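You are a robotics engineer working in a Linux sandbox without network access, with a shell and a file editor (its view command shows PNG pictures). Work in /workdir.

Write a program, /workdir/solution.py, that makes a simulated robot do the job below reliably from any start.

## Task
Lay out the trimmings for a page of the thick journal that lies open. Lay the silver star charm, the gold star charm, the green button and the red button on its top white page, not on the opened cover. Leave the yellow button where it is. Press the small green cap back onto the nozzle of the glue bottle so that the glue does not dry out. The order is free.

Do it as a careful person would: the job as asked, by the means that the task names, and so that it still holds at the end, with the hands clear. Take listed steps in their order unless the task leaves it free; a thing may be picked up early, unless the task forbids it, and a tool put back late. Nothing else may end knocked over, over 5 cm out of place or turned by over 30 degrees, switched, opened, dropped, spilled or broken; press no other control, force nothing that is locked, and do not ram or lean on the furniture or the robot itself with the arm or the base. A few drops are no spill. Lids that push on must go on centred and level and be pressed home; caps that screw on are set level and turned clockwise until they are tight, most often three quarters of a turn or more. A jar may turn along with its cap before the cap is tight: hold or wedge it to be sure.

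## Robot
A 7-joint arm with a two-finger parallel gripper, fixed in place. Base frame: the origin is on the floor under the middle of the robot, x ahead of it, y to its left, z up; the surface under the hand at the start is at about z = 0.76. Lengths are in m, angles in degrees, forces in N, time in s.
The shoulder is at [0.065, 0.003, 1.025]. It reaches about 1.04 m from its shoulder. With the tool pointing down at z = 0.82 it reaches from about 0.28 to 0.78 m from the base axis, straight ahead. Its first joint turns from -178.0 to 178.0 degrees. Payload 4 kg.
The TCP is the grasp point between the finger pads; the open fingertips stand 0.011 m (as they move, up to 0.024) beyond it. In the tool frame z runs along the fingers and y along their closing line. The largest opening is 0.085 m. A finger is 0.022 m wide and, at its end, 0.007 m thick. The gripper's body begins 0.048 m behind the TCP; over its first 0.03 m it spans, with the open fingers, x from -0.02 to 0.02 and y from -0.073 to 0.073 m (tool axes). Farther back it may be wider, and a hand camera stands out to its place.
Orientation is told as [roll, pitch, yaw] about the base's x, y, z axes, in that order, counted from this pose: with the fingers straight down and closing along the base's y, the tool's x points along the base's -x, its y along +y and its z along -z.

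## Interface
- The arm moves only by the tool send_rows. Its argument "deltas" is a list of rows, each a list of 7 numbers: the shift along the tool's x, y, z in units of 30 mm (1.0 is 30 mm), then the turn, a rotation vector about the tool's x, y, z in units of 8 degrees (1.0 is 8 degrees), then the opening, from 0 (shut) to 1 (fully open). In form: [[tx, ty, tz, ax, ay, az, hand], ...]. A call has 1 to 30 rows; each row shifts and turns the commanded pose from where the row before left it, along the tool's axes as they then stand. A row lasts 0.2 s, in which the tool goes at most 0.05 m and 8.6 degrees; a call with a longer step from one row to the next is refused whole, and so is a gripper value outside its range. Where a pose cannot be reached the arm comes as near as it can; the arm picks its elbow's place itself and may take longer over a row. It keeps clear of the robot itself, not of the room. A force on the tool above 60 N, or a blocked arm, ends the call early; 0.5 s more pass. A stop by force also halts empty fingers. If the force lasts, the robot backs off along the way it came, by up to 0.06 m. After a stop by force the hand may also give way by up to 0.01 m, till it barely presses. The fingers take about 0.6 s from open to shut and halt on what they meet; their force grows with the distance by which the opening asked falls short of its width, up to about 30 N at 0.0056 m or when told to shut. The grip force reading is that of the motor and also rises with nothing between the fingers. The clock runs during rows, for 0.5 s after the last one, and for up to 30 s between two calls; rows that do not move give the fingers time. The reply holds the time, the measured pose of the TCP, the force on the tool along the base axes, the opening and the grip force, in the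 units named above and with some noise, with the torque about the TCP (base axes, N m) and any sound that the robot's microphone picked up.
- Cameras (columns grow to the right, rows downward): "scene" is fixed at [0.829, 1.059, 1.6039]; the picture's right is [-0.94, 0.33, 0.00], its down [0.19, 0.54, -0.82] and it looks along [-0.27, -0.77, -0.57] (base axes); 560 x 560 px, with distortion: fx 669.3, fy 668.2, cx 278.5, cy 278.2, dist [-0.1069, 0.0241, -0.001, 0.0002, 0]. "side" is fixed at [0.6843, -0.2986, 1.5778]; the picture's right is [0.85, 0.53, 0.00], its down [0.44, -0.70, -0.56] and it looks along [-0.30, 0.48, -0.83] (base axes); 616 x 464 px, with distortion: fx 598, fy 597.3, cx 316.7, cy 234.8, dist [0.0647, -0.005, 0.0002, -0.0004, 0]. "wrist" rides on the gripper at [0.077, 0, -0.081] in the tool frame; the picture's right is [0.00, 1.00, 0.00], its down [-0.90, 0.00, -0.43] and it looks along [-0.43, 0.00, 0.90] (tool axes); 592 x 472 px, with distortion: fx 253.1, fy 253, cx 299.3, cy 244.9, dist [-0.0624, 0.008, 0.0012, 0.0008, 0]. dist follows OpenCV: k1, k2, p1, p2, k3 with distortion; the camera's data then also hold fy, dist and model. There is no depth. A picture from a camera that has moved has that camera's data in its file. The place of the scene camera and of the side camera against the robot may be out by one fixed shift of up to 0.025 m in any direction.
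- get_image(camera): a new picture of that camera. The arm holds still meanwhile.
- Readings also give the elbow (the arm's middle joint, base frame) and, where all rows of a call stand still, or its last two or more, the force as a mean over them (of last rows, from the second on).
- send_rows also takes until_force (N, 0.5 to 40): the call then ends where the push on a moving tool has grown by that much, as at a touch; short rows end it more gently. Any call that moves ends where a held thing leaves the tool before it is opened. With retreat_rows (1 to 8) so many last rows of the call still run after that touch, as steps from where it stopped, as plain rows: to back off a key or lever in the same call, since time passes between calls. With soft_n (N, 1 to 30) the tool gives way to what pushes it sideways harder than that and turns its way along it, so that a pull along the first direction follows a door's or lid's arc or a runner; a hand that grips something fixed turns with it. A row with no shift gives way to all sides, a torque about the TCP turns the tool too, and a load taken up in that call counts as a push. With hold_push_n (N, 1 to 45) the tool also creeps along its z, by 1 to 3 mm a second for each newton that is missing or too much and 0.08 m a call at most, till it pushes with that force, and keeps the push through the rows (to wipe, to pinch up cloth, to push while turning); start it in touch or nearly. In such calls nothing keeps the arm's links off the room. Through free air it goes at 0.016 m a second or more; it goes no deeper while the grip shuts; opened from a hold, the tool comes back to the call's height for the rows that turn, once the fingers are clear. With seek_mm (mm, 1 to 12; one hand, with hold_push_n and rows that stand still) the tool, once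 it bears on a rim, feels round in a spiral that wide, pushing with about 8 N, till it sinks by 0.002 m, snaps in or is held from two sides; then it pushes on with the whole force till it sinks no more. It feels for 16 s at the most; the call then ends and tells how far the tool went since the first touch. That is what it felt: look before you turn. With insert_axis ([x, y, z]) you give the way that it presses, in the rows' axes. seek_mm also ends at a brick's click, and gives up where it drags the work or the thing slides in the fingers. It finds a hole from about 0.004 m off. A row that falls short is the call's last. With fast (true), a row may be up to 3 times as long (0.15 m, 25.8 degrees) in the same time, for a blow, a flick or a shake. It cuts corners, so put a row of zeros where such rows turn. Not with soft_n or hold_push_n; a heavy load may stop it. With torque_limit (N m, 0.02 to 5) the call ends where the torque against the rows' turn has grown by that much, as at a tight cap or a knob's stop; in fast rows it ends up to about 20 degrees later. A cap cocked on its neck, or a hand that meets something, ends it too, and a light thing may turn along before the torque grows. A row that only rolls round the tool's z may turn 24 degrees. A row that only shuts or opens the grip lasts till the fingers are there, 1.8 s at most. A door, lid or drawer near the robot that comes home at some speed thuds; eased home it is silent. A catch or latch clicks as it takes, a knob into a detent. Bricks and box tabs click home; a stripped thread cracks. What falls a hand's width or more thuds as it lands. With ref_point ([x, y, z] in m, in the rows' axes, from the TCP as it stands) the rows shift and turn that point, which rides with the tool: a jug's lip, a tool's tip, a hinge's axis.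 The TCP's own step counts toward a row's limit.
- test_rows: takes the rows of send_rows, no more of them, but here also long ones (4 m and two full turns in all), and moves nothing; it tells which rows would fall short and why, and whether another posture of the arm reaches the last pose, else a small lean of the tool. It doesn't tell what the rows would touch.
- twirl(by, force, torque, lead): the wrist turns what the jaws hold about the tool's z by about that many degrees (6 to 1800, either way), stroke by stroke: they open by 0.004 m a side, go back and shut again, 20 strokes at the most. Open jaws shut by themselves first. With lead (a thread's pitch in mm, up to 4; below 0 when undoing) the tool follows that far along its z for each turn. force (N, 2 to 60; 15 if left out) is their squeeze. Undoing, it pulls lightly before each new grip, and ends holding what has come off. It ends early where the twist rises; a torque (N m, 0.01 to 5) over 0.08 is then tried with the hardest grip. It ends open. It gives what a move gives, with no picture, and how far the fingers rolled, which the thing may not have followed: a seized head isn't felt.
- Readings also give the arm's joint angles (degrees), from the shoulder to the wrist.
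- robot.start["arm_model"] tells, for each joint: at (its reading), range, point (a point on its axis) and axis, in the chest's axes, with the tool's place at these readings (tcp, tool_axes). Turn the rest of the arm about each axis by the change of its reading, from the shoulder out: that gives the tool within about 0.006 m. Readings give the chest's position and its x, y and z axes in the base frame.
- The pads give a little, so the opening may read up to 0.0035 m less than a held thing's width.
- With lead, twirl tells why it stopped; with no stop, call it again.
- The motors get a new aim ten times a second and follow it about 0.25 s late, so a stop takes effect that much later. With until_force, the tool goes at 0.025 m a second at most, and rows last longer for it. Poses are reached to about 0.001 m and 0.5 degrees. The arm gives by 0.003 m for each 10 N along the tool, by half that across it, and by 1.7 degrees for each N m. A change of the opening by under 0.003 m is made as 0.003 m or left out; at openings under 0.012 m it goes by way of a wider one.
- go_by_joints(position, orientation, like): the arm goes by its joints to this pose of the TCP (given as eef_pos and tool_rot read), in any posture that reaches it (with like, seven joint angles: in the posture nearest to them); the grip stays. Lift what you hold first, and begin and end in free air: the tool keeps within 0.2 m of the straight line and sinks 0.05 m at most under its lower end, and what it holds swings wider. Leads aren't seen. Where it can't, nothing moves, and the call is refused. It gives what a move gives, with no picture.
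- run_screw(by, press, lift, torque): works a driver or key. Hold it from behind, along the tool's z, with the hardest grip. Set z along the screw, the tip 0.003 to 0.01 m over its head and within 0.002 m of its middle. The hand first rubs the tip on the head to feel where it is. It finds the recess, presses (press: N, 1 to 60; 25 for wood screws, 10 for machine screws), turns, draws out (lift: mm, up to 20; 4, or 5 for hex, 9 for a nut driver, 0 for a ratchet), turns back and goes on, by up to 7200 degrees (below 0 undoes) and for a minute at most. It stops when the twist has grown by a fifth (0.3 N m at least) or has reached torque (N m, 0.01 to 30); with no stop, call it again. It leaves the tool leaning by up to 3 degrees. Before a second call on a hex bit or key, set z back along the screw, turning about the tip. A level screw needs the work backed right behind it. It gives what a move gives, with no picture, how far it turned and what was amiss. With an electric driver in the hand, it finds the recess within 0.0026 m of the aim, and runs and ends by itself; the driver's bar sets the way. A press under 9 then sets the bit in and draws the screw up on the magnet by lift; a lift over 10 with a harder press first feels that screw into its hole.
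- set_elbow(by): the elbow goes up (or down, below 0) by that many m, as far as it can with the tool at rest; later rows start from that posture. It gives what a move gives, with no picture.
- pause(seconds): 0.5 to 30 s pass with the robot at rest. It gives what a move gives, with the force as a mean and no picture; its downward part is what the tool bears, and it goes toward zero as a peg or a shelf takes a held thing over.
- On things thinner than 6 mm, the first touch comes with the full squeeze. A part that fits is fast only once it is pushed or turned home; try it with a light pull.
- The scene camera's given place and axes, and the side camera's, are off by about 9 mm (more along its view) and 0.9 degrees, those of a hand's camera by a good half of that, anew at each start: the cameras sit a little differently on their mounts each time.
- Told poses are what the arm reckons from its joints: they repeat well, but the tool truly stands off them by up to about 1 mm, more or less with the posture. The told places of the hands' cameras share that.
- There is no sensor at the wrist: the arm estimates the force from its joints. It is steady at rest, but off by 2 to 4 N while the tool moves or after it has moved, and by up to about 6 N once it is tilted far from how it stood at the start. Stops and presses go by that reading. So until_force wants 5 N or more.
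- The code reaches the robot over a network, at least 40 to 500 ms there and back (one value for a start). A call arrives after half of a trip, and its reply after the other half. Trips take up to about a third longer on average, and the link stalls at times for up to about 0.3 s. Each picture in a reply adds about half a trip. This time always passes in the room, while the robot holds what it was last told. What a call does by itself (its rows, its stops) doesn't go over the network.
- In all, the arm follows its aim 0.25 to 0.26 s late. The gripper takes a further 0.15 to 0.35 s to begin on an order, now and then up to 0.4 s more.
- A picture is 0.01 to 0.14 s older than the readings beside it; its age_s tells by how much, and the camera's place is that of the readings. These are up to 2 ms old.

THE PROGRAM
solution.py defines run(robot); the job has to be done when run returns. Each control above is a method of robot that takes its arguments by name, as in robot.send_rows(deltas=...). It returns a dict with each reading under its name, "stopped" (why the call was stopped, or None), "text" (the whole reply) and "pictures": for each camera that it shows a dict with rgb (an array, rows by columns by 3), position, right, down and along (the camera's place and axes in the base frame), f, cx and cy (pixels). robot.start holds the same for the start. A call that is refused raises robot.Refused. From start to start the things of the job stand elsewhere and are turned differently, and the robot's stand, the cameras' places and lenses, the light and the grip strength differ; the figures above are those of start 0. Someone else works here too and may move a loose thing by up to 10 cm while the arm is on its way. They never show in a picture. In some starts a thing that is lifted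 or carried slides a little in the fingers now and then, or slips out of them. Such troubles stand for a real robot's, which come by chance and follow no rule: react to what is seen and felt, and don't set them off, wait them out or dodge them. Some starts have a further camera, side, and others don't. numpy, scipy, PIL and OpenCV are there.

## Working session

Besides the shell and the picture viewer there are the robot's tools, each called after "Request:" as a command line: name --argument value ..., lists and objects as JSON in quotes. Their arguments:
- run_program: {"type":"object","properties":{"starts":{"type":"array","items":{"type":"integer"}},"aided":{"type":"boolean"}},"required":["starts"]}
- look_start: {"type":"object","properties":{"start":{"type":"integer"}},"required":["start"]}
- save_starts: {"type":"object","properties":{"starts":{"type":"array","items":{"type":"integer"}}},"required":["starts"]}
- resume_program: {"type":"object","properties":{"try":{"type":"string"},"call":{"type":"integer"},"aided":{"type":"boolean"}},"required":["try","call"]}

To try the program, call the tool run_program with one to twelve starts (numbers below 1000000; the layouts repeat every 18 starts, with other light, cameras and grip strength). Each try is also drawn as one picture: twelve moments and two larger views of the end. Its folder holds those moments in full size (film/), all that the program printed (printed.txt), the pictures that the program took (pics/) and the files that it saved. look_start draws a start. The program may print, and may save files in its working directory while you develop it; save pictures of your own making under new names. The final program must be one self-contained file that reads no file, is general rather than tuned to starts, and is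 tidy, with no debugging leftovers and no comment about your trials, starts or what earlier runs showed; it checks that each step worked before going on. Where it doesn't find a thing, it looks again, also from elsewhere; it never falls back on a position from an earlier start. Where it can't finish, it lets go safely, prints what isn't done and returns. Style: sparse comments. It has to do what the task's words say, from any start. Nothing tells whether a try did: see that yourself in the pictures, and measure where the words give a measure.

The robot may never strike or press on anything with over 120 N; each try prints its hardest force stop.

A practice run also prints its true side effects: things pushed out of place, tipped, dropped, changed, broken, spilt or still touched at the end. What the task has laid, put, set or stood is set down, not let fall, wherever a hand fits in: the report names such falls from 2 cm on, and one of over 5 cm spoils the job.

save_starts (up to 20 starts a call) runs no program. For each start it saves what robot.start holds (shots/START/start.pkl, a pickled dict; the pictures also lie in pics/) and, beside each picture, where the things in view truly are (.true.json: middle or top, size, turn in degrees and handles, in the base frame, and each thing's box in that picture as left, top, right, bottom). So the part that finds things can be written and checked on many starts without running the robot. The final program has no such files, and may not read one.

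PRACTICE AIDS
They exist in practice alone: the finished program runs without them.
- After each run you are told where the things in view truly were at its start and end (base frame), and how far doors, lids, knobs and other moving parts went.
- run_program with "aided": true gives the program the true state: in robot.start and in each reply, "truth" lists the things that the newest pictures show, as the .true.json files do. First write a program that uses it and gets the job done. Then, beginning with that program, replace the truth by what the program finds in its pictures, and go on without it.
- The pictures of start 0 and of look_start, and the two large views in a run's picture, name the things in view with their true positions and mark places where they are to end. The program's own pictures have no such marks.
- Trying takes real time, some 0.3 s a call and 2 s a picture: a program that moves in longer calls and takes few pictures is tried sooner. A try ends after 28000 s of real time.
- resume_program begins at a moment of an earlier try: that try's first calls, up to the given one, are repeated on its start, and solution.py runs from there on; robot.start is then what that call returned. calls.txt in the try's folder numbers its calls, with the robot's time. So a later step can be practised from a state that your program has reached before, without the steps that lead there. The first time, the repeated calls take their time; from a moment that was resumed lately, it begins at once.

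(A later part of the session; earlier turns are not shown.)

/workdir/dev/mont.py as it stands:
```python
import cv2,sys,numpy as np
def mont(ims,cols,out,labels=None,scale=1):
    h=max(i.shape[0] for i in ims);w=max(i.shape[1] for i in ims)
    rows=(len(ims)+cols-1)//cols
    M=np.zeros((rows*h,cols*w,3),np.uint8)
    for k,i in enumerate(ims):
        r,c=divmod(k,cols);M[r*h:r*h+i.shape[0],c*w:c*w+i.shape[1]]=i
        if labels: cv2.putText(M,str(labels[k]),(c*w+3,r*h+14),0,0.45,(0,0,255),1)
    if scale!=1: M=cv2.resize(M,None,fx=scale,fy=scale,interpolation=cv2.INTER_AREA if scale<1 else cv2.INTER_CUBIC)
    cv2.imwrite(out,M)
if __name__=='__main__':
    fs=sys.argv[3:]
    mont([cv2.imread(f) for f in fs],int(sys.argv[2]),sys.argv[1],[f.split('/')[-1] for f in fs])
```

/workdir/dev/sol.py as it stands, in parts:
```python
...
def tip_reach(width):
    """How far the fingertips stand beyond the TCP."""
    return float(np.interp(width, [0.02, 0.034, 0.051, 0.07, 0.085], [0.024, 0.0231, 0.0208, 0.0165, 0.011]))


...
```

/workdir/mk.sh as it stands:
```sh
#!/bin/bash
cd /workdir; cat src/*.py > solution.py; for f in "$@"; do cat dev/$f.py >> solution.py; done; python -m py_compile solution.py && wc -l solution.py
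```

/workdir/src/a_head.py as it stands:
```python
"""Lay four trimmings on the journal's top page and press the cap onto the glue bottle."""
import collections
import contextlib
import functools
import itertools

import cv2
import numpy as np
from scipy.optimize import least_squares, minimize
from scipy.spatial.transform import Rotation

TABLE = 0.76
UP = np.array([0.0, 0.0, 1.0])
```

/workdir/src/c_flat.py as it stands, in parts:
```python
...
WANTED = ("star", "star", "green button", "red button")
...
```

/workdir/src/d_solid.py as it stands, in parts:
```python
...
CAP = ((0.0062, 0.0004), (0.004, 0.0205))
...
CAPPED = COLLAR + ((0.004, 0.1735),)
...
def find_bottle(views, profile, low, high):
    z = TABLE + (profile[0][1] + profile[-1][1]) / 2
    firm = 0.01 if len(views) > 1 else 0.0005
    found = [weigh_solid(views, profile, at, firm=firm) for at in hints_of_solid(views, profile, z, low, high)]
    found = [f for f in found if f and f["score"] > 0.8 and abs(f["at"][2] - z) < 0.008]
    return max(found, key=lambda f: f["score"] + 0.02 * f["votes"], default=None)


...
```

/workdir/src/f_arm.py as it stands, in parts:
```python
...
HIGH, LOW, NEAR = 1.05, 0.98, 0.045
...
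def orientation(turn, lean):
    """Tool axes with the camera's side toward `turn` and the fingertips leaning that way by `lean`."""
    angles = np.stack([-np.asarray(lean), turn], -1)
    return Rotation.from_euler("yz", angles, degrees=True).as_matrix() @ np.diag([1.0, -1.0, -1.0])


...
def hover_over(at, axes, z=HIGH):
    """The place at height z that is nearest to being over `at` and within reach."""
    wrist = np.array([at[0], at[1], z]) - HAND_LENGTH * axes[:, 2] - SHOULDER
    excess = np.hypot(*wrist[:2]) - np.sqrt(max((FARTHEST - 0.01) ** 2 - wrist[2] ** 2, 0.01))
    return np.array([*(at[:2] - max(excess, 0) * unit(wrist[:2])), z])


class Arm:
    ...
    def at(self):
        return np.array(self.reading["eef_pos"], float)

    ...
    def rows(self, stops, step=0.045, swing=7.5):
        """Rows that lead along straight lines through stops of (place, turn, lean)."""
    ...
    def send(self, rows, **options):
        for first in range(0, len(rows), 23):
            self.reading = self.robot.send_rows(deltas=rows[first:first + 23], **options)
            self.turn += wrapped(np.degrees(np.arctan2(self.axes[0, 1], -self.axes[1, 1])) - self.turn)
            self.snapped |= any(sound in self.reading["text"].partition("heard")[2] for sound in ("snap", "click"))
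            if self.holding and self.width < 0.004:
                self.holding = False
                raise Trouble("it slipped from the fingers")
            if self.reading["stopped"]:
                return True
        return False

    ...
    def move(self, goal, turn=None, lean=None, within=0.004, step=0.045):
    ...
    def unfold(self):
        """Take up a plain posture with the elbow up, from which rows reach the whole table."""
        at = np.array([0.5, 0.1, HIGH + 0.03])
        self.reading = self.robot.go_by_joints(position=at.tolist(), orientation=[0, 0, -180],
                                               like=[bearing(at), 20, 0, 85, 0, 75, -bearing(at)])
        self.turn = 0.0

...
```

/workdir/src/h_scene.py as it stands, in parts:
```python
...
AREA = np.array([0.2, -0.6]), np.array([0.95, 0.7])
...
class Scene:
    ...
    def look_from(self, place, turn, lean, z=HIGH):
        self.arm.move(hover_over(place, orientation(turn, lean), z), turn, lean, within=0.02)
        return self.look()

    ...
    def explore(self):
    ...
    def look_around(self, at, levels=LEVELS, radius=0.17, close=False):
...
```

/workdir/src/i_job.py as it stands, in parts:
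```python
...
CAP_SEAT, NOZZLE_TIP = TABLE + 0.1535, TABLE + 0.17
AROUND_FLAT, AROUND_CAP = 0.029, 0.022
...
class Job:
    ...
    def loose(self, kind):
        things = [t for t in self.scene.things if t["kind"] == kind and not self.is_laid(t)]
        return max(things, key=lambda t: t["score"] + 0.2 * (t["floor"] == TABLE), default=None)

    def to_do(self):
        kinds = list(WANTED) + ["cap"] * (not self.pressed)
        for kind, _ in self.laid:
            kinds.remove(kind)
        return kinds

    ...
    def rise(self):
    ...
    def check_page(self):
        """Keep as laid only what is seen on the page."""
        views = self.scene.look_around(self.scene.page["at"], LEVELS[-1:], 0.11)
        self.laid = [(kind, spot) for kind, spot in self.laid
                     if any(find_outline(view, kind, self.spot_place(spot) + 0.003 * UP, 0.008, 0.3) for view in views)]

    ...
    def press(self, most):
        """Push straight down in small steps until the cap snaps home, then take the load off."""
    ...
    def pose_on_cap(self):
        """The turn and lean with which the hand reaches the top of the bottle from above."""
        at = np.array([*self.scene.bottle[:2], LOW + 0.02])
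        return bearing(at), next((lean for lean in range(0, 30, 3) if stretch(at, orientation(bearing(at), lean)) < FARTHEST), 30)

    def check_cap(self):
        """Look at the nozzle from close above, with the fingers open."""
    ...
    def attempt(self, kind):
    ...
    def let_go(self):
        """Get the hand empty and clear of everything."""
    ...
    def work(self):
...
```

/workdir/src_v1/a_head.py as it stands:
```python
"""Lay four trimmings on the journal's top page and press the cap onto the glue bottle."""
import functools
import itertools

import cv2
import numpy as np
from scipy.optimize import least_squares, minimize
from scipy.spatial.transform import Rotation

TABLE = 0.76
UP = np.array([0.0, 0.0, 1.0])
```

```bash
cd /workdir && cat src/h_scene.py src/i_job.py
```

```text
# ---------------------------------------------------------------- what is where

AREA = np.array([0.2, -0.6]), np.array([0.95, 0.7])
LEVELS = (TABLE, TABLE + 0.015, 0.8, PAGE_Z)
SURVEY = ((0.5, 0.3, -90, 0), (0.48, 0.05, -90, 0), (0.48, -0.2, -90, 0), (0.42, -0.2, 0, 0), (0.44, -0.3, 90, 0),
          (0.48, -0.05, 90, 0), (0.48, 0.2, 90, 0), (0.42, 0.42, 90, 0), (0.38, 0.36, 0, 20), (0.38, 0.1, 0, 20),
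          (0.66, 0.15, 0, 25))


class Scene:
    """The places of the things, kept up to date by looking with the hand's camera."""

    def __init__(self, arm):
        self.arm, self.views, self.things = arm, [], []
        self.wood = self.page = self.bottle = self.edge = None
        self.standpoints = itertools.cycle((((0, 0), HIGH), ((0.05, 0.06), HIGH - 0.04), ((0.02, -0.07), HIGH + 0.03)))
        self.capped = False

    def look(self):
        view = self.arm.look()
        self.views = self.views[-30:] + [view]
        return view

    def look_from(self, place, turn, lean, z=HIGH):
        self.arm.move(hover_over(place, orientation(turn, lean), z), turn, lean, within=0.02)
        return self.look()

    def survey(self, levels):
        """Look over the whole table, each time from other places."""
        shift, z = next(self.standpoints)
        views = [self.look_from(np.add((x, y), shift), turn, lean, z) for x, y, turn, lean in SURVEY]
        if self.wood is None:
            mount = calibrate(self.views)
            if mount is None:
                return
            self.arm.mount, self.wood = mount, wood_colour(views)
            for view in self.views:
                view.remount(mount)
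        self.notice_page(views, *AREA)
        self.take_stock(views, *AREA, levels)

    def explore(self):
        for _ in range(3):
            self.survey(LEVELS[:1])
            if self.page is not None and self.bottle is not None:
                # The table's near edge is not seen, but it is no farther away than the nearest thing.
                self.edge = min([self.bottle[0]] + [t["at"][0] for t in self.things])
                return
        raise Trouble("the journal and the bottle were not both found")

    def look_around(self, at, levels=LEVELS, radius=0.17, close=False):
        place = SHOULDER[:2] + unit(at[:2] - SHOULDER[:2]) * max(apart(at, SHOULDER), 0.3)
        side = 1 if self.arm.turn > bearing(at) else -1
        angles = ((135, 0), (45, 0), (-45, 0), (-135, 0)) if close else ((100, 5), (0, 20), (-100, 5))
        views = [self.look_from(place, bearing(at) + turn * side, lean, LOW if close else HIGH) for turn, lean in angles]
        if apart(self.page["at"], at) < 0.2:
            self.notice_page(views)
        self.take_stock(views, np.maximum(at[:2] - radius, AREA[0]), np.minimum(at[:2] + radius, AREA[1]), levels)
        return views

    def notice_page(self, views, low=None, high=None):
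        """Update the page's place if it is seen; tells whether it has moved."""
        before = self.page
        if low is None:
            low, high = before["at"][:2] - 0.11, before["at"][:2] + 0.11
        page = find_page(views, self.wood, low, high)
        if page is None or page["score"] < 0.8:
            return False
        moved = before is None or apart(before["at"], page["at"]) > 0.02
        self.page = dict(page, raised=moved or before["raised"])
        return moved

    def notice_bottle(self, views):
        """Update the bottle's place; tells whether it was seen."""
        found = find_bottle(views, CAPPED if self.capped else COLLAR, *AREA)
        if found:
            self.bottle = found["at"]
        return bool(found)

    def take_stock(self, views, low, high, levels):
        """Replace what is known of a region by what the views show."""
        found = search_flat(views, low, high, levels)
        if not self.capped:
            found += search_cap(views, low, high, levels)
        self.notice_bottle(views)

        def stale(thing):
            inside = (low <= thing["at"][:2]).all() and (thing["at"][:2] <= high).all()
            searched = min(abs(thing["floor"] - z) for z in levels) < 0.016
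            return inside and searched or any(apart(thing["at"], f["at"]) < 0.012 for f in found)

        self.things = [t for t in self.things if not stale(t)] + found
        for thing in found:
            if thing["floor"] < TABLE + 0.006:
                thing["at"][2] += TABLE - thing["floor"]
                thing["floor"] = TABLE

    def forget(self, thing):
        self.things = [t for t in self.things if t is not thing]

    def neighbours(self, at, but=None):
        return [(functools.partial(gap_to_thing, thing=t), 0.004) for t in self.things
                if t is not but and apart(t["at"], at) < 0.1]

    def find_again(self, thing, radius):
        """The thing in a new picture, on the level that it is known to be on."""
        view, at = self.arm.look(), thing["at"]
        if thing["kind"] != "cap":
            return find_outline(view, thing["kind"], at, radius, 0.52)
        hints = hints_of_solid([view], CAP, at[2], at[:2] - radius, at[:2] + radius)
        found = [weigh_cap([view], np.array([*hint[:2], thing["floor"]]), 0.0003) for hint in hints]
        return max(filter(None, found), key=lambda f: f["score"], default=None)


# ---------------------------------------------------------------- the job

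SPOTS = box((-0.023, 0.023), (-0.046, 0.0, 0.046), (0,))[:, :2]
CAP_SEAT, NOZZLE_TIP = TABLE + 0.1535, TABLE + 0.17
AROUND_FLAT, AROUND_CAP = 0.029, 0.022


def turns_at(at, step=6):
    return bearing(at) + np.arange(-150, 151, step)


class Job:
    def __init__(self, robot):
        self.arm = Arm(robot)
        self.scene = Scene(self.arm)
        self.laid, self.missed, self.lost = [], [], {}
        self.taken, self.pressed = None, False

    def spot_place(self, spot):
        return self.scene.page["at"] + spot @ page_frame(self.scene.page)

    def is_laid(self, thing):
        return any(kind == thing["kind"] and apart(self.spot_place(spot), thing["at"]) < 0.02
                   for kind, spot in self.laid) and on_page(self.scene.page, thing["at"], 0.016)

    def loose(self, kind):
        things = [t for t in self.scene.things if t["kind"] == kind and not self.is_laid(t)]
        return max(things, key=lambda t: t["score"] + 0.2 * (t["floor"] == TABLE), default=None)

    def to_do(self):
        kinds = list(WANTED) + ["cap"] * (not self.pressed)
        for kind, _ in self.laid:
            kinds.remove(kind)
        return kinds

    # ---- getting about

    def choose(self, ways, from_above=True):
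        """The best way that the robot confirms it can go."""
        for way in sorted(ways, key=lambda w: w["cost"])[:12]:
            angles = way["turn"], way["lean"]
            stops = [hover_over(way["goal"], orientation(*angles))] * from_above + [way["goal"] + NEAR * UP, way["goal"]]
            rows = self.arm.rows([(stop, *angles) for stop in stops], 0.1, 30)
            if "every row is in reach" in self.arm.robot.test_rows(deltas=rows)["text"]:
                return way
        raise Trouble("there is no way to reach it")

    def rise(self):
        arm = self.arm
        if arm.at[2] < 0.9:
            arm.move(arm.at + NEAR * UP, within=0.02, step=0.02)
        if arm.at[2] < HIGH - 0.02:
            arm.move(hover_over(arm.at, arm.axes), within=0.03)
        if arm.lean > 45 and not arm.holding:
            arm.move(arm.at + 0.08 * UP, within=0.05)
            arm.unfold()

    def carry(self, way):
        """Take what is held to just above the way's goal."""
        arm = self.arm
        stops = low_path(np.r_[arm.at[:2], arm.turn, arm.lean], np.r_[way["goal"][:2], way["turn"], way["lean"]],
                         round(arm.width, 3), self.scene)
        arm.follow(stops, 0.03)
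        if np.linalg.norm(arm.at - stops[-1][0]) > 0.01:
            raise Trouble("the arm fell short")

    # ---- picking up

    def way_to_grasp(self, thing):
        scene, at = self.scene, thing["at"]
        floor = np.array([*at[:2], thing["floor"]])
        obstacles = scene.neighbours(at, thing)
        if thing["floor"] == TABLE:
            obstacles.append((clutter_around(scene.views, scene.wood, thing), 0.004))
        if thing["floor"] < TABLE + 0.025:
            obstacles.append((functools.partial(gap_to_journal, page=scene.page), 0.008))

        def ways(tips, width, leans, preference, aside=0.0, turns=turns_at(at), shifts=np.arange(-2, 3) * 0.003):
            def cost(turn, lean, shift):
                repeats = sum(np.abs(wrapped(turn - t, 180)) < 20 for place, t in self.missed if apart(place, at) < 0.02)
                return preference(turn, lean, shift) + np.abs(turn - self.arm.turn) / 900 + (shift / 0.0095) ** 2 + repeats

            return ways_in(tips, width, turns, leans, shifts, scene.bottle, obstacles, cost, aside)

        def for_cap(turn, lean, shift):
            over_nozzle = np.array([*scene.bottle[:2], NOZZLE_TIP + 0.04])
            axes = orientation(np.full_like(lean, bearing(over_nozzle)), lean)
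            return np.abs(lean) / 40 + 100 * (stretch(over_nozzle - 0.03 * axes[:, :, 2] + 0.012 * UP, axes) > FARTHEST)

        def for_flat(turn, lean, shift):
            along, across, _ = (floor_normal(thing, scene.page) @ orientation(turn, lean)).T
            cost = ((0.011 * np.abs(along) - shift * along + 0.025 * np.abs(across)) / 0.0013) ** 2 + np.abs(along)
            if thing["kind"] == "star":
                cost += (wrapped(turn + 90 - thing["turn"], 36) / 12) ** 2 + (np.abs(shift) > 0.004)
            return cost

        if is_standing(thing):
            return self.choose(ways(floor + 0.005 * UP, AROUND_CAP, np.arange(-12, 25, 6), for_cap))
        if thing["kind"] == "cap":
            turn = bearing(at) + wrapped(np.degrees(thing["heading"]) - bearing(at))
            return self.choose(ways(floor, AROUND_CAP, np.arange(-12, 13, 3), lambda _, lean, __: np.abs(lean + 3) / 20,
                                    turns=(turn,), shifts=(0, 0.003)))
        found = ways(floor, AROUND_FLAT, np.arange(-12, 13, 4), for_flat)
        if apart(at, scene.bottle) < 0.085:
            for width, side in itertools.product((0.06, 0.085), (-1, 1)):
                rakes = ways(floor, width, (-4, 0, 4), lambda *way: 3.5 + for_flat(*way), side * (width - AROUND_FLAT) / 2)
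                found += [way for way in rakes if at[0] + side * STROKE * np.sin(np.radians(way["turn"])) > scene.edge]
        return self.choose(found)

    def approach(self, thing):
        """Come to just above a thing; returns the way in, aimed by a close look."""
        arm, scene = self.arm, self.scene
        for _ in range(3):
            way, bottle = self.way_to_grasp(thing), scene.bottle
            scene.notice_bottle([scene.look_from(way["goal"], way["turn"], way["lean"])])
            if apart(bottle, scene.bottle) < 0.003:
                break
        arm.opening = way["width"]
        arm.move(way["goal"] + NEAR * UP, within=0.002)
        seen = scene.find_again(thing, 0.008 if thing["floor"] == TABLE else 0.012)
        if seen is None or is_standing(seen) != is_standing(thing):
            scene.forget(thing)
            raise Trouble("it is not where it was")
        if thing.get("heading") is not None:
            way["turn"] += np.clip(wrapped(np.degrees(seen["heading"]) - way["turn"]), -15, 15)
        way["goal"] = way["goal"] + (seen["at"] - thing["at"]) * (1, 1, 0)
        thing["at"] = np.array([*seen["at"][:2], thing["at"][2]])
        return way

    def reach_down(self, thing, way):
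        """Bring the open fingers down beside a thing."""
        arm = self.arm
        # Off the table the height is less sure, and a raised page gives way.
        above, below = (0.0025, 0.006) if thing["floor"] == TABLE else (0.007, 0.04)
        height = 0.009 if thing["kind"] != "cap" else 0.02
        arm.move(way["goal"] + (height + above) * UP, way["turn"], within=0.001, step=0.02)
        if is_standing(thing):
            down = arm.feel_down(way["goal"], 0) is None
        else:
            touch = arm.feel_down(way["goal"], below)
            down = touch is not None and touch < above
        if not down:
            self.missed.append((thing["at"], way["turn"]))
            raise Trouble("the fingers did not get down beside it")

    def rake(self, thing, way):
        """Draw a thing away from the bottle with one finger."""
        arm = self.arm
        toward = np.sign(way["aside"]) * arm.axes[:, 1] * (1, 1, 0)
        arm.move(arm.at + 0.0004 * UP + STROKE * toward, step=0.004)
        arm.move(arm.at - 0.003 * toward + 0.002 * UP)
        self.rise()
        self.scene.look_around(thing["at"], LEVELS[:1], 0.07)

    def grasp(self, thing, way):
        arm, kind = self.arm, thing["kind"]
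        arm.grip(0)
        self.scene.forget(thing)
        if not (0.007 < arm.width < 0.016 if kind == "cap" else 0.016 < arm.width < 0.025):
            arm.grip(way["width"])
            self.missed.append((thing["at"], way["turn"]))
            raise Trouble("it was not caught")
        arm.holding = True
        self.taken = dict(way, goal=arm.at, kind=kind, held=(thing["at"] - arm.at) @ arm.axes,
                          upright=way["lean"] + (0 if thing.get("heading") is None else 96))

    def put_back(self):
        """Set what is held down where it was taken."""
        self.carry(self.taken)
        self.arm.feel_down(self.taken["goal"], 0.005)
        self.arm.grip(self.taken["width"])

    # ---- laying

    def way_to_page(self):
        others = [t["at"] for t in self.scene.things] + [self.spot_place(spot) for _, spot in self.laid]
        free = [at for at in map(self.spot_place, SPOTS) if all(apart(at, other) > 0.032 for other in others)]
        if not free:
            raise Trouble("there is no room on the page")
        at = min(free, key=lambda place: apart(place, SHOULDER) + any(apart(place, p) < 0.04 for p in self.lost.values()))

        def preference(turn, lean, _):
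            return np.abs(turn - self.arm.turn) / 400 + np.abs(turn - bearing(at)) / 600 + lean / 10

        return self.choose(ways_in(at, AROUND_FLAT, turns_at(at, 10), np.arange(0, 25, 3), (0,), self.scene.bottle,
                                   self.scene.neighbours(at), preference), False)

    def lay(self):
        arm, scene, kind = self.arm, self.scene, self.taken["kind"]
        for _ in range(2):
            way, page = self.way_to_page(), scene.page
            self.carry(way)
            if not scene.notice_page([arm.look()]):
                scene.page = page
                break
        touch = arm.feel_down(way["goal"], 0.01)
        if touch is None:
            raise Trouble("the page was not felt")
        scene.page["raised"] &= touch > 0.005
        arm.grip(AROUND_FLAT)
        arm.move(way["goal"] + NEAR * UP, step=0.02)
        seen = scene.find_again(dict(kind=kind, at=way["tips"] + (touch + HALF_THICK) * UP), 0.012)
        self.rise()
        scene.notice_page([scene.look()])
        if seen is None or not on_page(scene.page, seen["at"], 0.016):
            raise Trouble("it is not seen on the page")
        self.laid.append((kind, page_frame(scene.page) @ (seen["at"] - scene.page["at"])))

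    def check_page(self):
        """Keep as laid only what is seen on the page."""
        views = self.scene.look_around(self.scene.page["at"], LEVELS[-1:], 0.11)
        self.laid = [(kind, spot) for kind, spot in self.laid
                     if any(find_outline(view, kind, self.spot_place(spot) + 0.003 * UP, 0.008, 0.3) for view in views)]

    # ---- the cap

    def over_nozzle(self, turn, height):
        """Where the TCP is when the held cap is upright, with its rim on the bottle's axis at that height."""
        return np.array([*self.scene.bottle[:2], height + 0.0105]) - orientation(turn, self.taken["upright"]) @ self.taken["held"]

    def way_to_nozzle(self):
        ways, lean = [], self.taken["upright"]
        for turn in turns_at(self.scene.bottle, 15):
            goal, axes = self.over_nozzle(turn, CAP_SEAT), orientation(turn, lean)
            reach = stretch(goal + NEAR * UP, axes)
            if NEAREST + 0.04 < reach < FARTHEST and gap_to_journal(goal + hand_points(0.03) @ axes.T, self.scene.page) > 0.025:
                cost = abs(turn - bearing(goal)) / 200 + abs(turn - self.arm.turn) / 400 + 5 * max(0.42 - reach, 0)
                ways.append(dict(goal=goal, turn=turn, lean=lean, cost=cost))
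        return self.choose(ways, False)

    def press(self, most):
        """Push straight down in small steps until the cap snaps home, then take the load off."""
        arm, touch, pushed = self.arm, self.arm.at, np.zeros(3)
        rest = arm.reading["force"][2]
        while not arm.snapped and arm.reading["force"][2] - rest < most and touch[2] - arm.at[2] < 0.008 and pushed[2] > -0.06:
            step = 0.6 * (touch - arm.at) * (1, 1, 0) - 0.002 * UP
            pushed += step
            arm.send(arm.rows([(arm.at + step, arm.turn, arm.lean)]))
        if pushed.any():
            arm.send(arm.rows([(arm.at - pushed + (arm.at - touch), arm.turn, arm.lean)], 0.005))

    def pose_on_cap(self):
        """The turn and lean with which the hand reaches the top of the bottle from above."""
        at = np.array([*self.scene.bottle[:2], LOW + 0.02])
        return bearing(at), next((lean for lean in range(0, 30, 3) if stretch(at, orientation(bearing(at), lean)) < FARTHEST), 30)

    def check_cap(self):
        """Look at the nozzle from close above, with the fingers open."""
        scene = self.scene
        self.arm.opening = 0.0865
        view = scene.look_from(scene.bottle, *self.pose_on_cap(), LOW)
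        found = find_bottle([view], CAPPED, scene.bottle[:2] - 0.1, scene.bottle[:2] + 0.1)
        scene.capped = found is not None
        self.pressed = scene.capped and self.arm.snapped
        if found is None:
            raise Trouble("it is not seen on the nozzle")
        scene.bottle = found["at"]

    def cap_bottle(self):
        arm, scene = self.arm, self.scene
        for _ in range(3):
            way, before = self.way_to_nozzle(), scene.bottle
            self.carry(way)
            if not scene.notice_bottle([arm.look()]) and way["lean"] < 45:
                self.rise()
                scene.look_around(before, LEVELS[:1])
            elif apart(before, scene.bottle) < 0.01:
                break
        else:
            raise Trouble("the bottle is not in sight")
        arm.move(self.over_nozzle(way["turn"], NOZZLE_TIP + 0.006), way["turn"], way["lean"], 0.001, 0.02)
        arm.snapped = False
        touch = arm.feel_down(self.over_nozzle(way["turn"], CAP_SEAT), 0.012)
        if touch is None or touch > 0.008:
            raise Trouble("it did not go over the nozzle")
        self.press(22)
        arm.grip(0.026)
        arm.move(arm.at + 0.04 * UP, step=0.02)
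        if way["lean"] > 45:
            self.rise()
        self.check_cap()

    def press_cap_home(self):
        """Press on a cap that sits loosely on the nozzle, with the shut fingers."""
        arm = self.arm
        self.check_cap()
        axes = arm.axes
        goal = np.array([*self.scene.bottle[:2], CAP_SEAT + CAP[1][1]]) - tip_reach(0) * axes[:, 2]
        arm.opening = 0
        arm.move(goal + 0.025 * UP)
        arm.move(goal + 0.012 * UP, within=0.001)
        touch = arm.feel_down(goal, 0.008)
        if touch is None:
            raise Trouble("it was not felt on the nozzle")
        self.press(48)
        arm.move(goal + 0.025 * UP)
        self.check_cap()

    # ---- the whole

    def seek(self, kind):
        """The thing of that kind that is still to be moved, looking for it again if need be."""
        def short():
            return sum(t["kind"] == kind and not self.is_laid(t) for t in self.scene.things) < self.to_do().count(kind)

        if short() and kind in self.lost:
            self.scene.look_around(self.lost[kind], radius=0.12, close=True)
        if not short():
            self.lost.pop(kind, None)
        if self.loose(kind) is None:
            self.scene.survey(LEVELS)
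        if self.loose(kind) is None:
            raise Trouble("it was not found")
        return self.loose(kind)

    def attempt(self, kind):
        if kind == "cap" and self.scene.capped:
            return self.press_cap_home()
        thing = self.seek(kind)
        way = self.approach(thing)
        self.reach_down(thing, way)
        if way["aside"]:
            return self.rake(thing, way)
        self.grasp(thing, way)
        return self.cap_bottle() if kind == "cap" else self.lay()

    def let_go(self):
        """Get the hand empty and clear of everything."""
        arm = self.arm
        with contextlib.suppress(Trouble):
            if arm.holding:
                self.put_back()
        if arm.holding:
            arm.feel_down(np.array([*arm.at[:2], TABLE]), 0)
            arm.grip(AROUND_FLAT)
        where = arm.at
        self.rise()
        arm.opening = 0.0865
        return where

    def work(self):
        self.arm.unfold()
        self.scene.explore()
        tries = collections.Counter()
        while kinds := [kind for kind in self.to_do() if tries[kind] < 6 * max(WANTED.count(kind), 1)]:
            kind = kinds[0]
            tries[kind] += 1
            try:
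                self.attempt(kind)
                if not self.to_do():
                    self.check_page()
            except Trouble as trouble:
                print(f"{kind}: {trouble}")
                self.lost[kind] = self.let_go()
                self.scene.look_around(self.lost[kind])


def run(robot):
    job = Job(robot)
    try:
        job.work()
    except (Trouble, robot.Refused) as trouble:
        print(f"stopped: {trouble}")
    with contextlib.suppress(Trouble, robot.Refused):
        job.let_go()
        job.arm.move([0.45, 0.1, HIGH], 0, 0, within=0.02)
    print("not done: " + ", ".join(job.to_do()) if job.to_do() else "done")
```

```bash
cd /workdir && ls runs && tail -32 runs/013_start7/log.txt | sed 's/ q \[[^]]*\]//' | cut -c1-200; echo; tail -26 runs/013_start8/log.txt | sed 's/ q \[[^]]*\]//' | cut -c1-200
```

```text
002_start0
003_start1
004_start1
005_start18
005_start19
005_start20
005_start21
005_start22
005_start23
005_start24
005_start25
005_start26
006_start27
006_start28
006_start29
006_start30
006_start31
006_start32
006_start33
006_start34
006_start35
007_start2
008_start0
009_start1
009_start2
009_start3
009_start4
009_start5
009_start6
010_start2
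010_start3
010_start4
011_start2
011_start4
011_start5
012_start2
012_start5
013_start7
013_start8
    send 1  at [0.4854, -0.0531, 0.8074] turn -22 lean -3.2 w 0.0224 F [-0.3, -0.4, 0.3] t 111.6  
    send 8 {'until_force': 6} at [0.4863, -0.0522, 0.7846] turn -22 lean -3.4 w 0.0224 F [-1.4, -0.1, 0.7] t 114.1 stopped in row 8: the force on the 
    send 2  at [0.4866, -0.0523, 0.7849] turn -22 lean -3.5 w 0.0132 F [-1.2, -0.2, 2.1] t 116.4  
DONE grasp ['star', 'star', 'green button', 'red button'] False
  way [0.4092, 0.1984, 0.923] -48.1674 93.0 None cost 0.4536 rank 0
    send 20  at [0.4087, 0.1975, 1.034] turn -48 lean 92.8 w 0.0132 F [0.0, 1.2, 0.0] t 122.3  
   look 17
  bottle False [0.422, 0.1831, 0.8992]
    send 5  at [0.4092, 0.1975, 0.9444] turn -48 lean 93.2 w 0.0132 F [0.0, 0.4, 1.2] t 124.5  
    send 1  at [0.409, 0.1989, 0.9458] turn -48 lean 93.0 w 0.0132 F [0.1, 0.1, 0.9] t 125.4  
    send 9 {'until_force': 6} at [0.4089, 0.1982, 0.9221] turn -48 lean 93.2 w 0.0132 F [0.0, 0.3, 1.7] t 127.9 stopped in row 9: the force on the 
    send 1  at [0.4088, 0.1981, 0.9219] turn -48 lean 93.4 w 0.0132 F [-0.2, 0.6, 5.1] t 128.8  
    send 1  at [0.4092, 0.1982, 0.9218] turn -48 lean 93.4 w 0.0132 F [-0.8, 0.8, 9.1] t 129.8  
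    send 1  at [0.4087, 0.1974, 0.9214] turn -48 lean 93.7 w 0.0132 F [0.1, 1.6, 13.4] t 130.7  
    send 1  at [0.4089, 0.1982, 0.9215] turn -48 lean 94.0 w 0.0132 F [-0.6, 1.7, 17.0] t 131.7  
    send 1  at [0.4092, 0.198, 0.9199] turn -48 lean 94.2 w 0.0132 F [-1.1, 1.5, 18.0] t 132.6  
    send 1  at [0.4085, 0.1983, 0.9174] turn -48 lean 94.1 w 0.0132 F [-0.7, 1.9, 16.7] t 133.6  
    send 1  at [0.4093, 0.198, 0.915] turn -48 lean 94.1 w 0.0132 F [-1.4, 1.6, 16.6] t 134.5  
    send 1  at [0.4088, 0.1982, 0.9148] turn -48 lean 94.2 w 0.0132 F [-0.8, 1.7, 19.0] t 135.5  
    send 1  at [0.4093, 0.1979, 0.9147] turn -48 lean 94.3 w 0.0132 F [-1.4, 1.3, 22.9] t 136.4  
    send 1  at [0.4089, 0.1983, 0.9143] turn -48 lean 94.6 w 0.0132 F [-0.8, 1.6, 26.6] t 137.4  : snap
    send 3  at [0.4094, 0.1979, 0.9157] turn -48 lean 93.1 w 0.0132 F [-0.2, 0.8, 4.0] t 138.7  : pop
    send 2  at [0.4093, 0.1979, 0.9157] turn -48 lean 93.1 w 0.0253 F [-0.1, 0.6, -0.2] t 140.7  
    send 3  at [0.4093, 0.1978, 0.9535] turn -48 lean 93.1 w 0.0253 F [0.4, 1.5, 0.4] t 142.0  
    send 3  at [0.4097, 0.1983, 1.0501] turn -48 lean 92.9 w 0.0253 F [0.2, 1.2, 0.0] t 143.4  
    send 2  at [0.4095, 0.1979, 1.13] turn -48 lean 92.8 w 0.0253 F [-0.3, 1.3, 1.2] t 144.5  
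    send 4  at [0.4227, 0.1827, 0.9806] turn 27 lean 0.0 w 0.0851 F [-0.3, 0.0, -0.5] t 153.3  
   look 18
DONE check_cap ['star', 'star', 'green button', 'red button'] True
DONE cap_bottle ['star', 'star', 'green button', 'red button'] True
DONE attempt ['star', 'star', 'green button', 'red button'] True
    send 2  at [0.4228, 0.1825, 1.0503] turn 27 lean 0.1 w 0.0851 F [-0.1, 0.3, -0.7] t 155.0  

    send 8 {'until_force': 6} at [0.4013, -0.0687, 0.7845] turn -160 lean -2.9 w 0.0211 F [0.4, -0.7, 0.5] t 116.4 stopped in row 8: the force on the 
    send 2  at [0.4013, -0.0687, 0.7847] turn -160 lean -2.9 w 0.0133 F [0.4, -0.2, 0.4] t 118.0  
DONE grasp ['star', 'star', 'green button', 'red button'] False
  way [0.3327, 0.2902, 0.9228] -30.9443 93.0 None cost 0.7105 rank 0
    send 40  at [0.3333, 0.2917, 1.0336] turn -31 lean 93.1 w 0.0133 F [2.7, 2.6, -0.2] t 130.1  
   look 17
  bottle False [0.3497, 0.2803, 0.8994]
    send 5  at [0.3324, 0.2885, 0.9447] turn -31 lean 93.1 w 0.0133 F [3.2, 2.4, 0.4] t 132.4  
    send 1  at [0.3326, 0.2906, 0.9458] turn -31 lean 92.7 w 0.0133 F [3.1, 2.9, -0.6] t 133.3  
    send 9 {'until_force': 6} at [0.3326, 0.2904, 0.9367] turn -31 lean 93.2 w 0.0133 F [3.0, 3.5, -0.7] t 135.1 stopped in row 5: the force on the 
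    send 7 {'until_force': 6} at [0.3331, 0.2908, 0.9199] turn -31 lean 93.3 w 0.0133 F [2.6, 1.5, 1.9] t 137.2 stopped in row 7: the force on the 
    send 1  at [0.3334, 0.2909, 0.9198] turn -31 lean 93.2 w 0.0133 F [2.7, 2.2, 5.0] t 138.2  
    send 1  at [0.3333, 0.2905, 0.9195] turn -31 lean 93.5 w 0.0133 F [2.3, 2.3, 9.1] t 139.2  
    send 1  at [0.3333, 0.29, 0.9194] turn -31 lean 93.7 w 0.0133 F [2.3, 1.8, 13.1] t 140.1  
    send 1  at [0.3335, 0.2905, 0.9185] turn -32 lean 94.0 w 0.0133 F [3.5, 1.7, 16.3] t 141.1  : snap
    send 2  at [0.3338, 0.2907, 0.9189] turn -31 lean 93.1 w 0.0133 F [2.3, 2.2, 1.1] t 142.3  
    send 2  at [0.3337, 0.2908, 0.9186] turn -31 lean 92.7 w 0.0258 F [1.4, 2.3, 0.0] t 143.7  
    send 3  at [0.3335, 0.2908, 0.9587] turn -31 lean 93.0 w 0.0258 F [3.8, 2.8, -0.4] t 145.0  
    send 3  at [0.3333, 0.2909, 1.0504] turn -31 lean 92.8 w 0.0258 F [2.4, 2.3, -0.1] t 146.4  
    send 2  at [0.3329, 0.2908, 1.13] turn -31 lean 92.7 w 0.0258 F [2.7, 2.7, -1.2] t 147.5  
    send 6  at [0.3486, 0.2806, 0.9798] turn 44 lean 0.1 w 0.0853 F [0.8, -1.2, -0.1] t 156.8  
   look 18
DONE check_cap ['star', 'star', 'green button', 'red button'] True
DONE cap_bottle ['star', 'star', 'green button', 'red button'] True
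DONE attempt ['star', 'star', 'green button', 'red button'] True
    send 2  at [0.3492, 0.2797, 1.0501] turn 44 lean 0.2 w 0.0853 F [-0.6, -1.8, 0.4] t 158.4  
```

```bash
cd /workdir && python - <<'E'
import re,glob,numpy as np
for f in sorted(glob.glob('runs/01*/log.txt')):
    q=np.array([eval(m) for m in re.findall(r' q (\[[^]]*\])',open(f).read())])
    print(f,len(q),q[1:].min(0),q[1:].max(0))
E
grep -n -A14 "cap_bottle\|snap" runs/010_start3/log.txt | head -5; grep -n -B8 -A3 "snap" runs/011_start4/log.txt | sed 's/ q \[[^]]*\]//' | cut -c1-170; cat dev/data.py dev/t_v.py; cat runs/013_start7/printed.txt | head -30
```

```text
runs/010_start2/log.txt 104 [ -41  -10  -20   57  -36   10 -138] [ 58  41  50 145  19  89 127]
runs/010_start3/log.txt 103 [-40  -9 -20  57 -22  22 -91] [ 58  44  29 130  19  89 127]
runs/010_start4/log.txt 111 [-40  -9 -19  58 -10  22 -95] [ 62  36  28 127  19  88 129]
runs/011_start2/log.txt 47 [-175  -58 -148   32  -60   10 -113] [ 59  63  27 145  78 105 162]
runs/011_start4/log.txt 107 [ -57  -10  -84   30  -14   30 -141] [ 59  65  27 129  52 105 127]
runs/011_start5/log.txt 47 [ -40   -9  -20   33  -18   28 -117] [ 68  54  33 117  19  99 127]
runs/012_start2/log.txt 79 [ -41  -13  -20   27  -30   11 -137] [ 58  63  41 145  20 101 128]
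runs/012_start5/log.txt 85 [-41  -9 -23  15 -10  29 -95] [ 59  66  27 117  23 100 128]
runs/013_start7/log.txt 48 [ -41   -9  -20   57  -10   31 -136] [110  80  64 117  47  89 127]
runs/013_start8/log.txt 41 [ -41   -9  -19   57  -76   33 -156] [110  68 118 129  60 100 127]
203-    send 1  at [0.3654, 0.4652, 0.9651] turn 57 lean 0.0 w 0.012 F [-2.1, -1.2, 0.9] t 267.3  
204-    send 9 {'until_force': 6} at [0.3651, 0.4658, 0.9414] turn 57 lean 0.0 w 0.012 F [-1.8, -0.3, 0.3] t 269.7 stopped in row 8: the force on the 
205-    send 1  at [0.3654, 0.466, 0.9413] turn 57 lean 0.5 w 0.012 F [-1.9, -1.7, 3.9] t 270.6  
206-    send 1  at [0.365, 0.4658, 0.9413] turn 57 lean 0.5 w 0.012 F [-2.2, -1.9, 6.0] t 271.5  
207-    send 1  at [0.3651, 0.4657, 0.9412] turn 57 lean 0.7 w 0.012 F [-1.7, -2.1, 9.0] t 272.4  
208-    send 1  at [0.3651, 0.466, 0.9412] turn 57 lean 0.7 w 0.012 F [-2.2, -2.8, 11.7] t 273.3  
209-    send 1  at [0.3652, 0.4663, 0.9409] turn 57 lean 0.8 w 0.012 F [-2.3, -3.2, 14.6] t 274.2  
210-    send 1  at [0.365, 0.466, 0.9408] turn 57 lean 0.9 w 0.012 F [-1.9, -2.4, 17.5] t 275.1  
211:    send 1  at [0.3649, 0.466, 0.9399] turn 57 lean 0.9 w 0.012 F [-2.8, -3.8, 19.3] t 276.0  : snap
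212-    send 3  at [0.3652, 0.466, 0.94] turn 57 lean 0.2 w 0.012 F [-2.1, -2.0, 1.9] t 277.3  
213-    send 2  at [0.3652, 0.466, 0.9399] turn 57 lean 0.2 w 0.026 F [-1.9, -1.7, -0.5] t 278.8  
214-    send 3  at [0.3647, 0.4653, 0.9797] turn 57 lean 0.2 w 0.026 F [-1.4, -1.6, -1.2] t 280.1  
import glob,pickle,sys,numpy as np,cv2,os
sys.path.insert(0,'/workdir/dev')
from mont import mont
np.set_printoptions(precision=4,suppress=True,linewidth=200)
def build():
    src=''.join(open(f).read() for f in sorted(glob.glob('/workdir/src/*.py')))
    open('/workdir/dev/sol.py','w').write(src)
build()
import sol as S
from scipy.spatial.transform import Rotation as Rot
def mkview(r,mount=np.zeros(6)):
    st=r['state']
    R=Rot.from_euler('xyz',st['tool_rot'],degrees=True).as_matrix()@np.diag([-1.,1.,-1.])
    return S.View(r['pictures']['wrist'],mount,(np.array(st['eef_pos']),R),st['grip_width'])
def surveys(sel=None,cal=True):
    for d in sorted(glob.glob('/workdir/runs/00[56]_start*')):
        s=int(d.split('start')[1])
        if sel and s not in sel: continue
        L=pickle.load(open(d+'/log.pkl','rb'))
        T={}
        for t in L[0]['start_truth']+[t for r in L for t in r['truth']]:
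            p=t.get('centre',t.get('top'))
            if not any(k[0]==t['name'] and np.linalg.norm(np.array(k[1])-p)<0.004 for k in T): T[(t['name'],tuple(p))]=t
        m=np.load(d+'/mount.npy') if cal else np.zeros(6)
        yield s,d,[mkview(r,m) for r in L],list(T.values())
def show(ims,cols,labels=None,scale=1,out='/workdir/v.png'):
    mont([np.ascontiguousarray((i if i.ndim==3 else np.dstack([i]*3))[:,:,::-1]).astype(np.uint8) for i in ims],cols,out,labels,scale)
def tr(T,name): return [t for t in T if t['name']==name]
def load(run):
    d=glob.glob(f'/workdir/runs/{run}*')[0]; V=[]
    L=pickle.load(open(d+'/views.pkl','rb'))
    for r in L:
        v=S.View.__new__(S.View); v.__dict__.update({k:r[k] for k in r if k!='mount'}); v.blobs=None; v.remount(L[-1]['mount']); V.append(v)
    return V
from data import *
# t_v.py run x y z half idx...
run=sys.argv[1]; at=np.array(list(map(float,sys.argv[2:5]))); h=float(sys.argv[5]); V=load(run); ims=[];lab=[]
for i in map(int,sys.argv[6:]):
    g=S.level_grid(at[:2]-h,at[:2]+h,at[2],h/130); rgb,seen=V[i].sample(g); rgb=rgb.copy(); rgb[~seen]//=2
    ims.append(rgb[::-1]); f=S.find_flat(V[i],at-0.006,at+0.006,at[2],0.0006,0.2); o=S.find_outline(V[i],'star',at,0.006)
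    lab.append(f"{i} f{max([x['score'] for x in f]+[0]):.2f} o{o['score']:.2f}")
show(ims,min(len(ims),6),lab)
[]
```

```bash
cd /workdir && python - <<'E'
import re
def sub(f,a,b):
    s=open(f).read(); assert s.count(a)==1,(f,a,s.count(a)); open(f,'w').write(s.replace(a,b))
sub('src/a_head.py',"import itertools\n","import itertools\nimport re\n")
sub('src/f_arm.py','''            self.snapped |= any(sound in self.reading["text"].partition("heard")[2] for sound in ("snap", "click"))
''','''            for sound in re.findall("snap|click|pop", self.reading["text"].partition("heard")[2]):
                self.snapped = sound != "pop"
''')
sub('src/i_job.py','''        """Push straight down in small steps until the cap snaps home, then take the load off."""
        arm, touch, pushed = self.arm, self.arm.at, np.zeros(3)
        rest = arm.reading["force"][2]
        while not arm.snapped and arm.reading["force"][2] - rest < most and touch[2] - arm.at[2] < 0.008 and pushed[2] > -0.06:
            step = 0.6 * (touch - arm.at) * (1, 1, 0) - 0.002 * UP
            pushed += step
            arm.send(arm.rows([(arm.at + step, arm.turn, arm.lean)]))
        if pushed.any():
            arm.send(arm.rows([(arm.at - pushed + (arm.at - touch), arm.turn, arm.lean)], 0.005))
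''','''        """Push straight down in small steps until the cap snaps home, then ease off; returns the force reached."""
        arm, touch, pushed = self.arm, self.arm.at, np.zeros(3)
        rest, force = arm.reading["force"][2], 0.0
        while not arm.snapped and force < most and touch[2] - arm.at[2] < 0.004 and pushed[2] > -0.05:
            step = 0.6 * (touch - arm.at) * (1, 1, 0) - 0.002 * UP
            pushed += step
            arm.send(arm.rows([(arm.at + step, arm.turn, arm.lean)]))
            force = arm.reading["force"][2] - rest
        # A little load stays, so that the fingers don't pull the cap up again.
        spring = arm.at - touch - pushed
        if spring[2] > 0.002:
            arm.send(arm.rows([(arm.at + spring - 0.002 * UP, arm.turn, arm.lean)], 0.005))
        return force
''')
sub('src/i_job.py','''        self.press(22)
''','''        self.press(22 if way["lean"] < 45 else 12)
''')
sub('src/i_job.py','''        self.press(48)
        arm.move(goal + 0.025 * UP)
''','''        arm.snapped |= self.press(FULL_PRESS) >= FULL_PRESS
        arm.move(goal + 0.025 * UP)
''')
sub('src/i_job.py','''AROUND_FLAT, AROUND_CAP = 0.029, 0.022
''','''AROUND_FLAT, AROUND_CAP = 0.029, 0.022
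FULL_PRESS = 50
''')
E
grep -n "snapped" src/*.py
```

```text
src/f_arm.py:44:        self.mount, self.turn, self.snapped = np.zeros(6), 0.0, False
src/f_arm.py:81:                self.snapped = sound != "pop"
src/i_job.py:238:        while not arm.snapped and force < most and touch[2] - arm.at[2] < 0.004 and pushed[2] > -0.05:
src/i_job.py:261:        self.pressed = scene.capped and self.arm.snapped
src/i_job.py:279:        arm.snapped = False
src/i_job.py:302:        arm.snapped |= self.press(FULL_PRESS) >= FULL_PRESS
```

```bash
cd /workdir && python - <<'E'
def sub(f,a,b):
    s=open(f).read(); assert s.count(a)==1,(f,a,s.count(a)); open(f,'w').write(s.replace(a,b))
J='src/i_job.py'
sub(J,'''        arm.snapped |= self.press(FULL_PRESS) >= FULL_PRESS
''','''        if self.press(FULL_PRESS) >= FULL_PRESS:
            arm.snapped = True
''')
sub(J,'''            arm.move(hover_over(arm.at, arm.axes), within=0.03)
        if arm.lean > 45 and not arm.holding:
            arm.move(arm.at + 0.08 * UP, within=0.05)
            arm.unfold()
''','''            arm.move(hover_over(arm.at, arm.axes), within=0.03)
''')
sub(J,'''        view = scene.look_from(scene.bottle, *self.pose_on_cap(), LOW)
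        found = find_bottle([view], CAPPED, scene.bottle[:2] - 0.1, scene.bottle[:2] + 0.1)
        scene.capped = found is not None
''','''        turn, lean = self.pose_on_cap()
        views = (scene.look_from(scene.bottle, turn + swing, lean, LOW) for swing in (0, 50, -50))
        found = next(filter(None, (find_bottle([view], CAPPED, *AREA) for view in views)), None)
        scene.capped = found is not None
''')
sub(J,'''        if way["lean"] > 45:
            self.rise()
        self.check_cap()
''','''        if way["lean"] > 45:
            self.let_go()
        self.check_cap()
''')
sub(J,'''        self.check_cap()
        axes = arm.axes
        goal = np.array([*self.scene.bottle[:2], CAP_SEAT + CAP[1][1]]) - tip_reach(0) * axes[:, 2]
        arm.opening = 0
        arm.move(goal + 0.025 * UP)
''','''        self.check_cap()
        angles = self.pose_on_cap()
        goal = np.array([*self.scene.bottle[:2], CAP_SEAT + CAP[1][1]]) - tip_reach(0) * orientation(*angles)[:, 2]
        arm.opening = 0
        arm.move(goal + 0.025 * UP, *angles)
''')
sub(J,'''    def attempt(self, kind):
        if kind''','''    def attempt(self, kind):
        self.let_go()
        if kind''')
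sub(J,'''        """Get the hand empty and clear of everything."""''','''        """Get the hand empty and clear of everything, and the arm into a plain posture; returns where the hand was."""''')
sub(J,'''        self.rise()
        arm.opening = 0.0865
        return where
''','''        self.rise()
        if arm.lean > 45 or abs(arm.reading["joint angles"][2]) > 45:
            arm.move(hover_over(arm.at, arm.axes, HIGH + 0.08), within=0.05)
            arm.unfold()
        arm.opening = 0.0865
        return where
''')
s=open(J).read(); i=s.index('    def work(self):')
s=s[:i]+'''    def work(self):
        troubles = Trouble, self.arm.robot.Refused
        self.arm.unfold()
        self.scene.explore()
        tries, failures = collections.Counter(), collections.Counter()
        while kinds := [kind for kind in self.to_do() if tries[kind] < 7 * max(WANTED.count(kind), 1)]:
            kind = min(kinds, key=lambda k: failures[k] // 2)
            tries[kind] += 1
            try:
                self.attempt(kind)
                if not self.to_do():
                    self.check_page()
            except troubles as trouble:
                print(f"{kind}: {trouble}")
                failures[kind] += 1
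                with contextlib.suppress(*troubles):
                    self.lost[kind] = self.let_go()
                    self.scene.look_around(self.lost[kind])
                tries[kind] += self.loose(kind) is None


def run(robot):
    job = Job(robot)
    try:
        job.work()
    except (Trouble, robot.Refused) as trouble:
        print(f"stopped: {trouble}")
    with contextlib.suppress(Trouble, robot.Refused):
        job.let_go()
        job.arm.move([0.45, 0.1, HIGH], 0, 0, within=0.02)
    print("not done: " + ", ".join(job.to_do()) if job.to_do() else "done")
'''
open(J,'w').write(s)
E
cat > dev/x_tip.py <<'E'
def _run(robot):
    job=Job(robot)
    job.laid=[(k,np.array([9.,9.])) for k in WANTED]; job.check_page=lambda:None
    p=job.press; job.press=lambda most:p(most if most>=FULL_PRESS else 0)
    job.work(); job.let_go(); print(job.to_do())
E
./mk.sh hook x_tip
```

```text
1344 solution.py
```

Request:
run_program --starts '[9,10]'

```text
start 9: the program ran to its end; ended at 126 s after 61 calls; force stops 0; side effects: none; picture: runs/014_start9/film.png
truly, at the start (base frame, m): star charm middle [0.411, 0.026, 0.761], turned 120.0 degrees; journal's first page top [0.766, 0.179, 0.822], turned -151.0 degrees; button middle [0.577, 0.209, 0.762], turned -20.0 degrees; button middle [0.503, -0.179, 0.762], turned -91.0 degrees; star charm middle [0.372, -0.012, 0.761], turned 61.0 degrees; glue bottle middle [0.39, 0.357, 0.845], turned -166.0 degrees; glue cap middle [0.47, 0.137, 0.771], turned -90.0 degrees; button middle [0.535, -0.013, 0.762], turned -90.0 degrees
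truly, at the end (base frame, m): star charm middle [0.411, 0.026, 0.761], turned 120.0 degrees; journal's first page top [0.766, 0.179, 0.822], turned -151.0 degrees; button middle [0.577, 0.209, 0.762], turned -20.0 degrees; button middle [0.503, -0.179, 0.762], turned -91.0 degrees; star charm middle [0.372, -0.012, 0.761], turned 61.0 degrees; glue bottle middle [0.39, 0.357, 0.845], turned -165.0 degrees; glue cap middle [0.39, 0.357, 0.922], turned -43.0 degrees; eraser middle [0.62, 0.45, 0.766], turned -70.0 degrees; blank hang tag middle [0.635, 0.58, 0.761], turned -88.0 degrees
truly, parts that move: first journal insert turns from 0 (shut) to 180 (open) degrees: -0 at the start, -0 to -0 on the way, -0 at the end; second journal insert turns from 0 (shut) to 175 (open) degrees: -0 at the start, -0 to -0 on the way, -0 at the end; third journal insert turns from 0 (shut) to 160 (open) degrees: -0 at the start, -0 to -0 on the way, -0 at the end; journal cover turns from 0 (shut) to 190 (open) degrees: 186.4 at the start, 186.4 to 186.4 on the way, 186.4 at the end
[]

start 10: the program ran to its end; ended at 113 s after 62 calls; force stops 0; side effects: none; picture: runs/014_start10/film.png
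truly, at the start (base frame, m): star charm middle [0.516, 0.265, 0.761], turned 97.0 degrees; journal's first page top [0.716, 0.124, 0.835], turned -74.0 degrees; button middle [0.342, 0.013, 0.762], turned -34.0 degrees; button middle [0.456, 0.089, 0.762], turned 45.0 degrees; star charm middle [0.472, 0.367, 0.761], turned 61.0 degrees; glue bottle middle [0.466, 0.453, 0.845], turned -146.0 degrees; button middle [0.485, 0.103, 0.762], turned -90.0 degrees; glue cap middle [0.42, 0.253, 0.771], turned -90.0 degrees
truly, at the end (base frame, m): star charm middle [0.516, 0.265, 0.761], turned 97.0 degrees; journal's first page top [0.716, 0.124, 0.835], turned -74.0 degrees; button middle [0.342, 0.013, 0.762], turned -34.0 degrees; button middle [0.456, 0.089, 0.762], turned 45.0 degrees; star charm middle [0.472, 0.367, 0.761], turned 61.0 degrees; glue bottle middle [0.466, 0.453, 0.845], turned -146.0 degrees; glue cap middle [0.466, 0.453, 0.922], turned -41.0 degrees; eraser middle [0.57, 0.5, 0.766], turned -70.0 degrees; blank hang tag middle [0.585, 0.63, 0.761], turned -88.0 degrees; blank hang tag middle [0.665, 0.63, 0.761], turned -94.0 degrees; journal cover middle [0.687, 0.239, 0.799], turned to 190.0 degrees (shut 0.0, open 190.0)
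truly, parts that move: first journal insert turns from 0 (shut) to 180 (open) degrees: 11.5 at the start, 11.5 to 11.5 on the way, 11.5 at the end; second journal insert turns from 0 (shut) to 175 (open) degrees: -0 at the start, -0 to -0 on the way, -0 at the end; third journal insert turns from 0 (shut) to 160 (open) degrees: -0 at the start, -0 to -0 on the way, -0 at the end; journal cover turns from 0 (shut) to 190 (open) degrees: 190 at the start, 190 to 190 on the way, 190 at the end
[]
```

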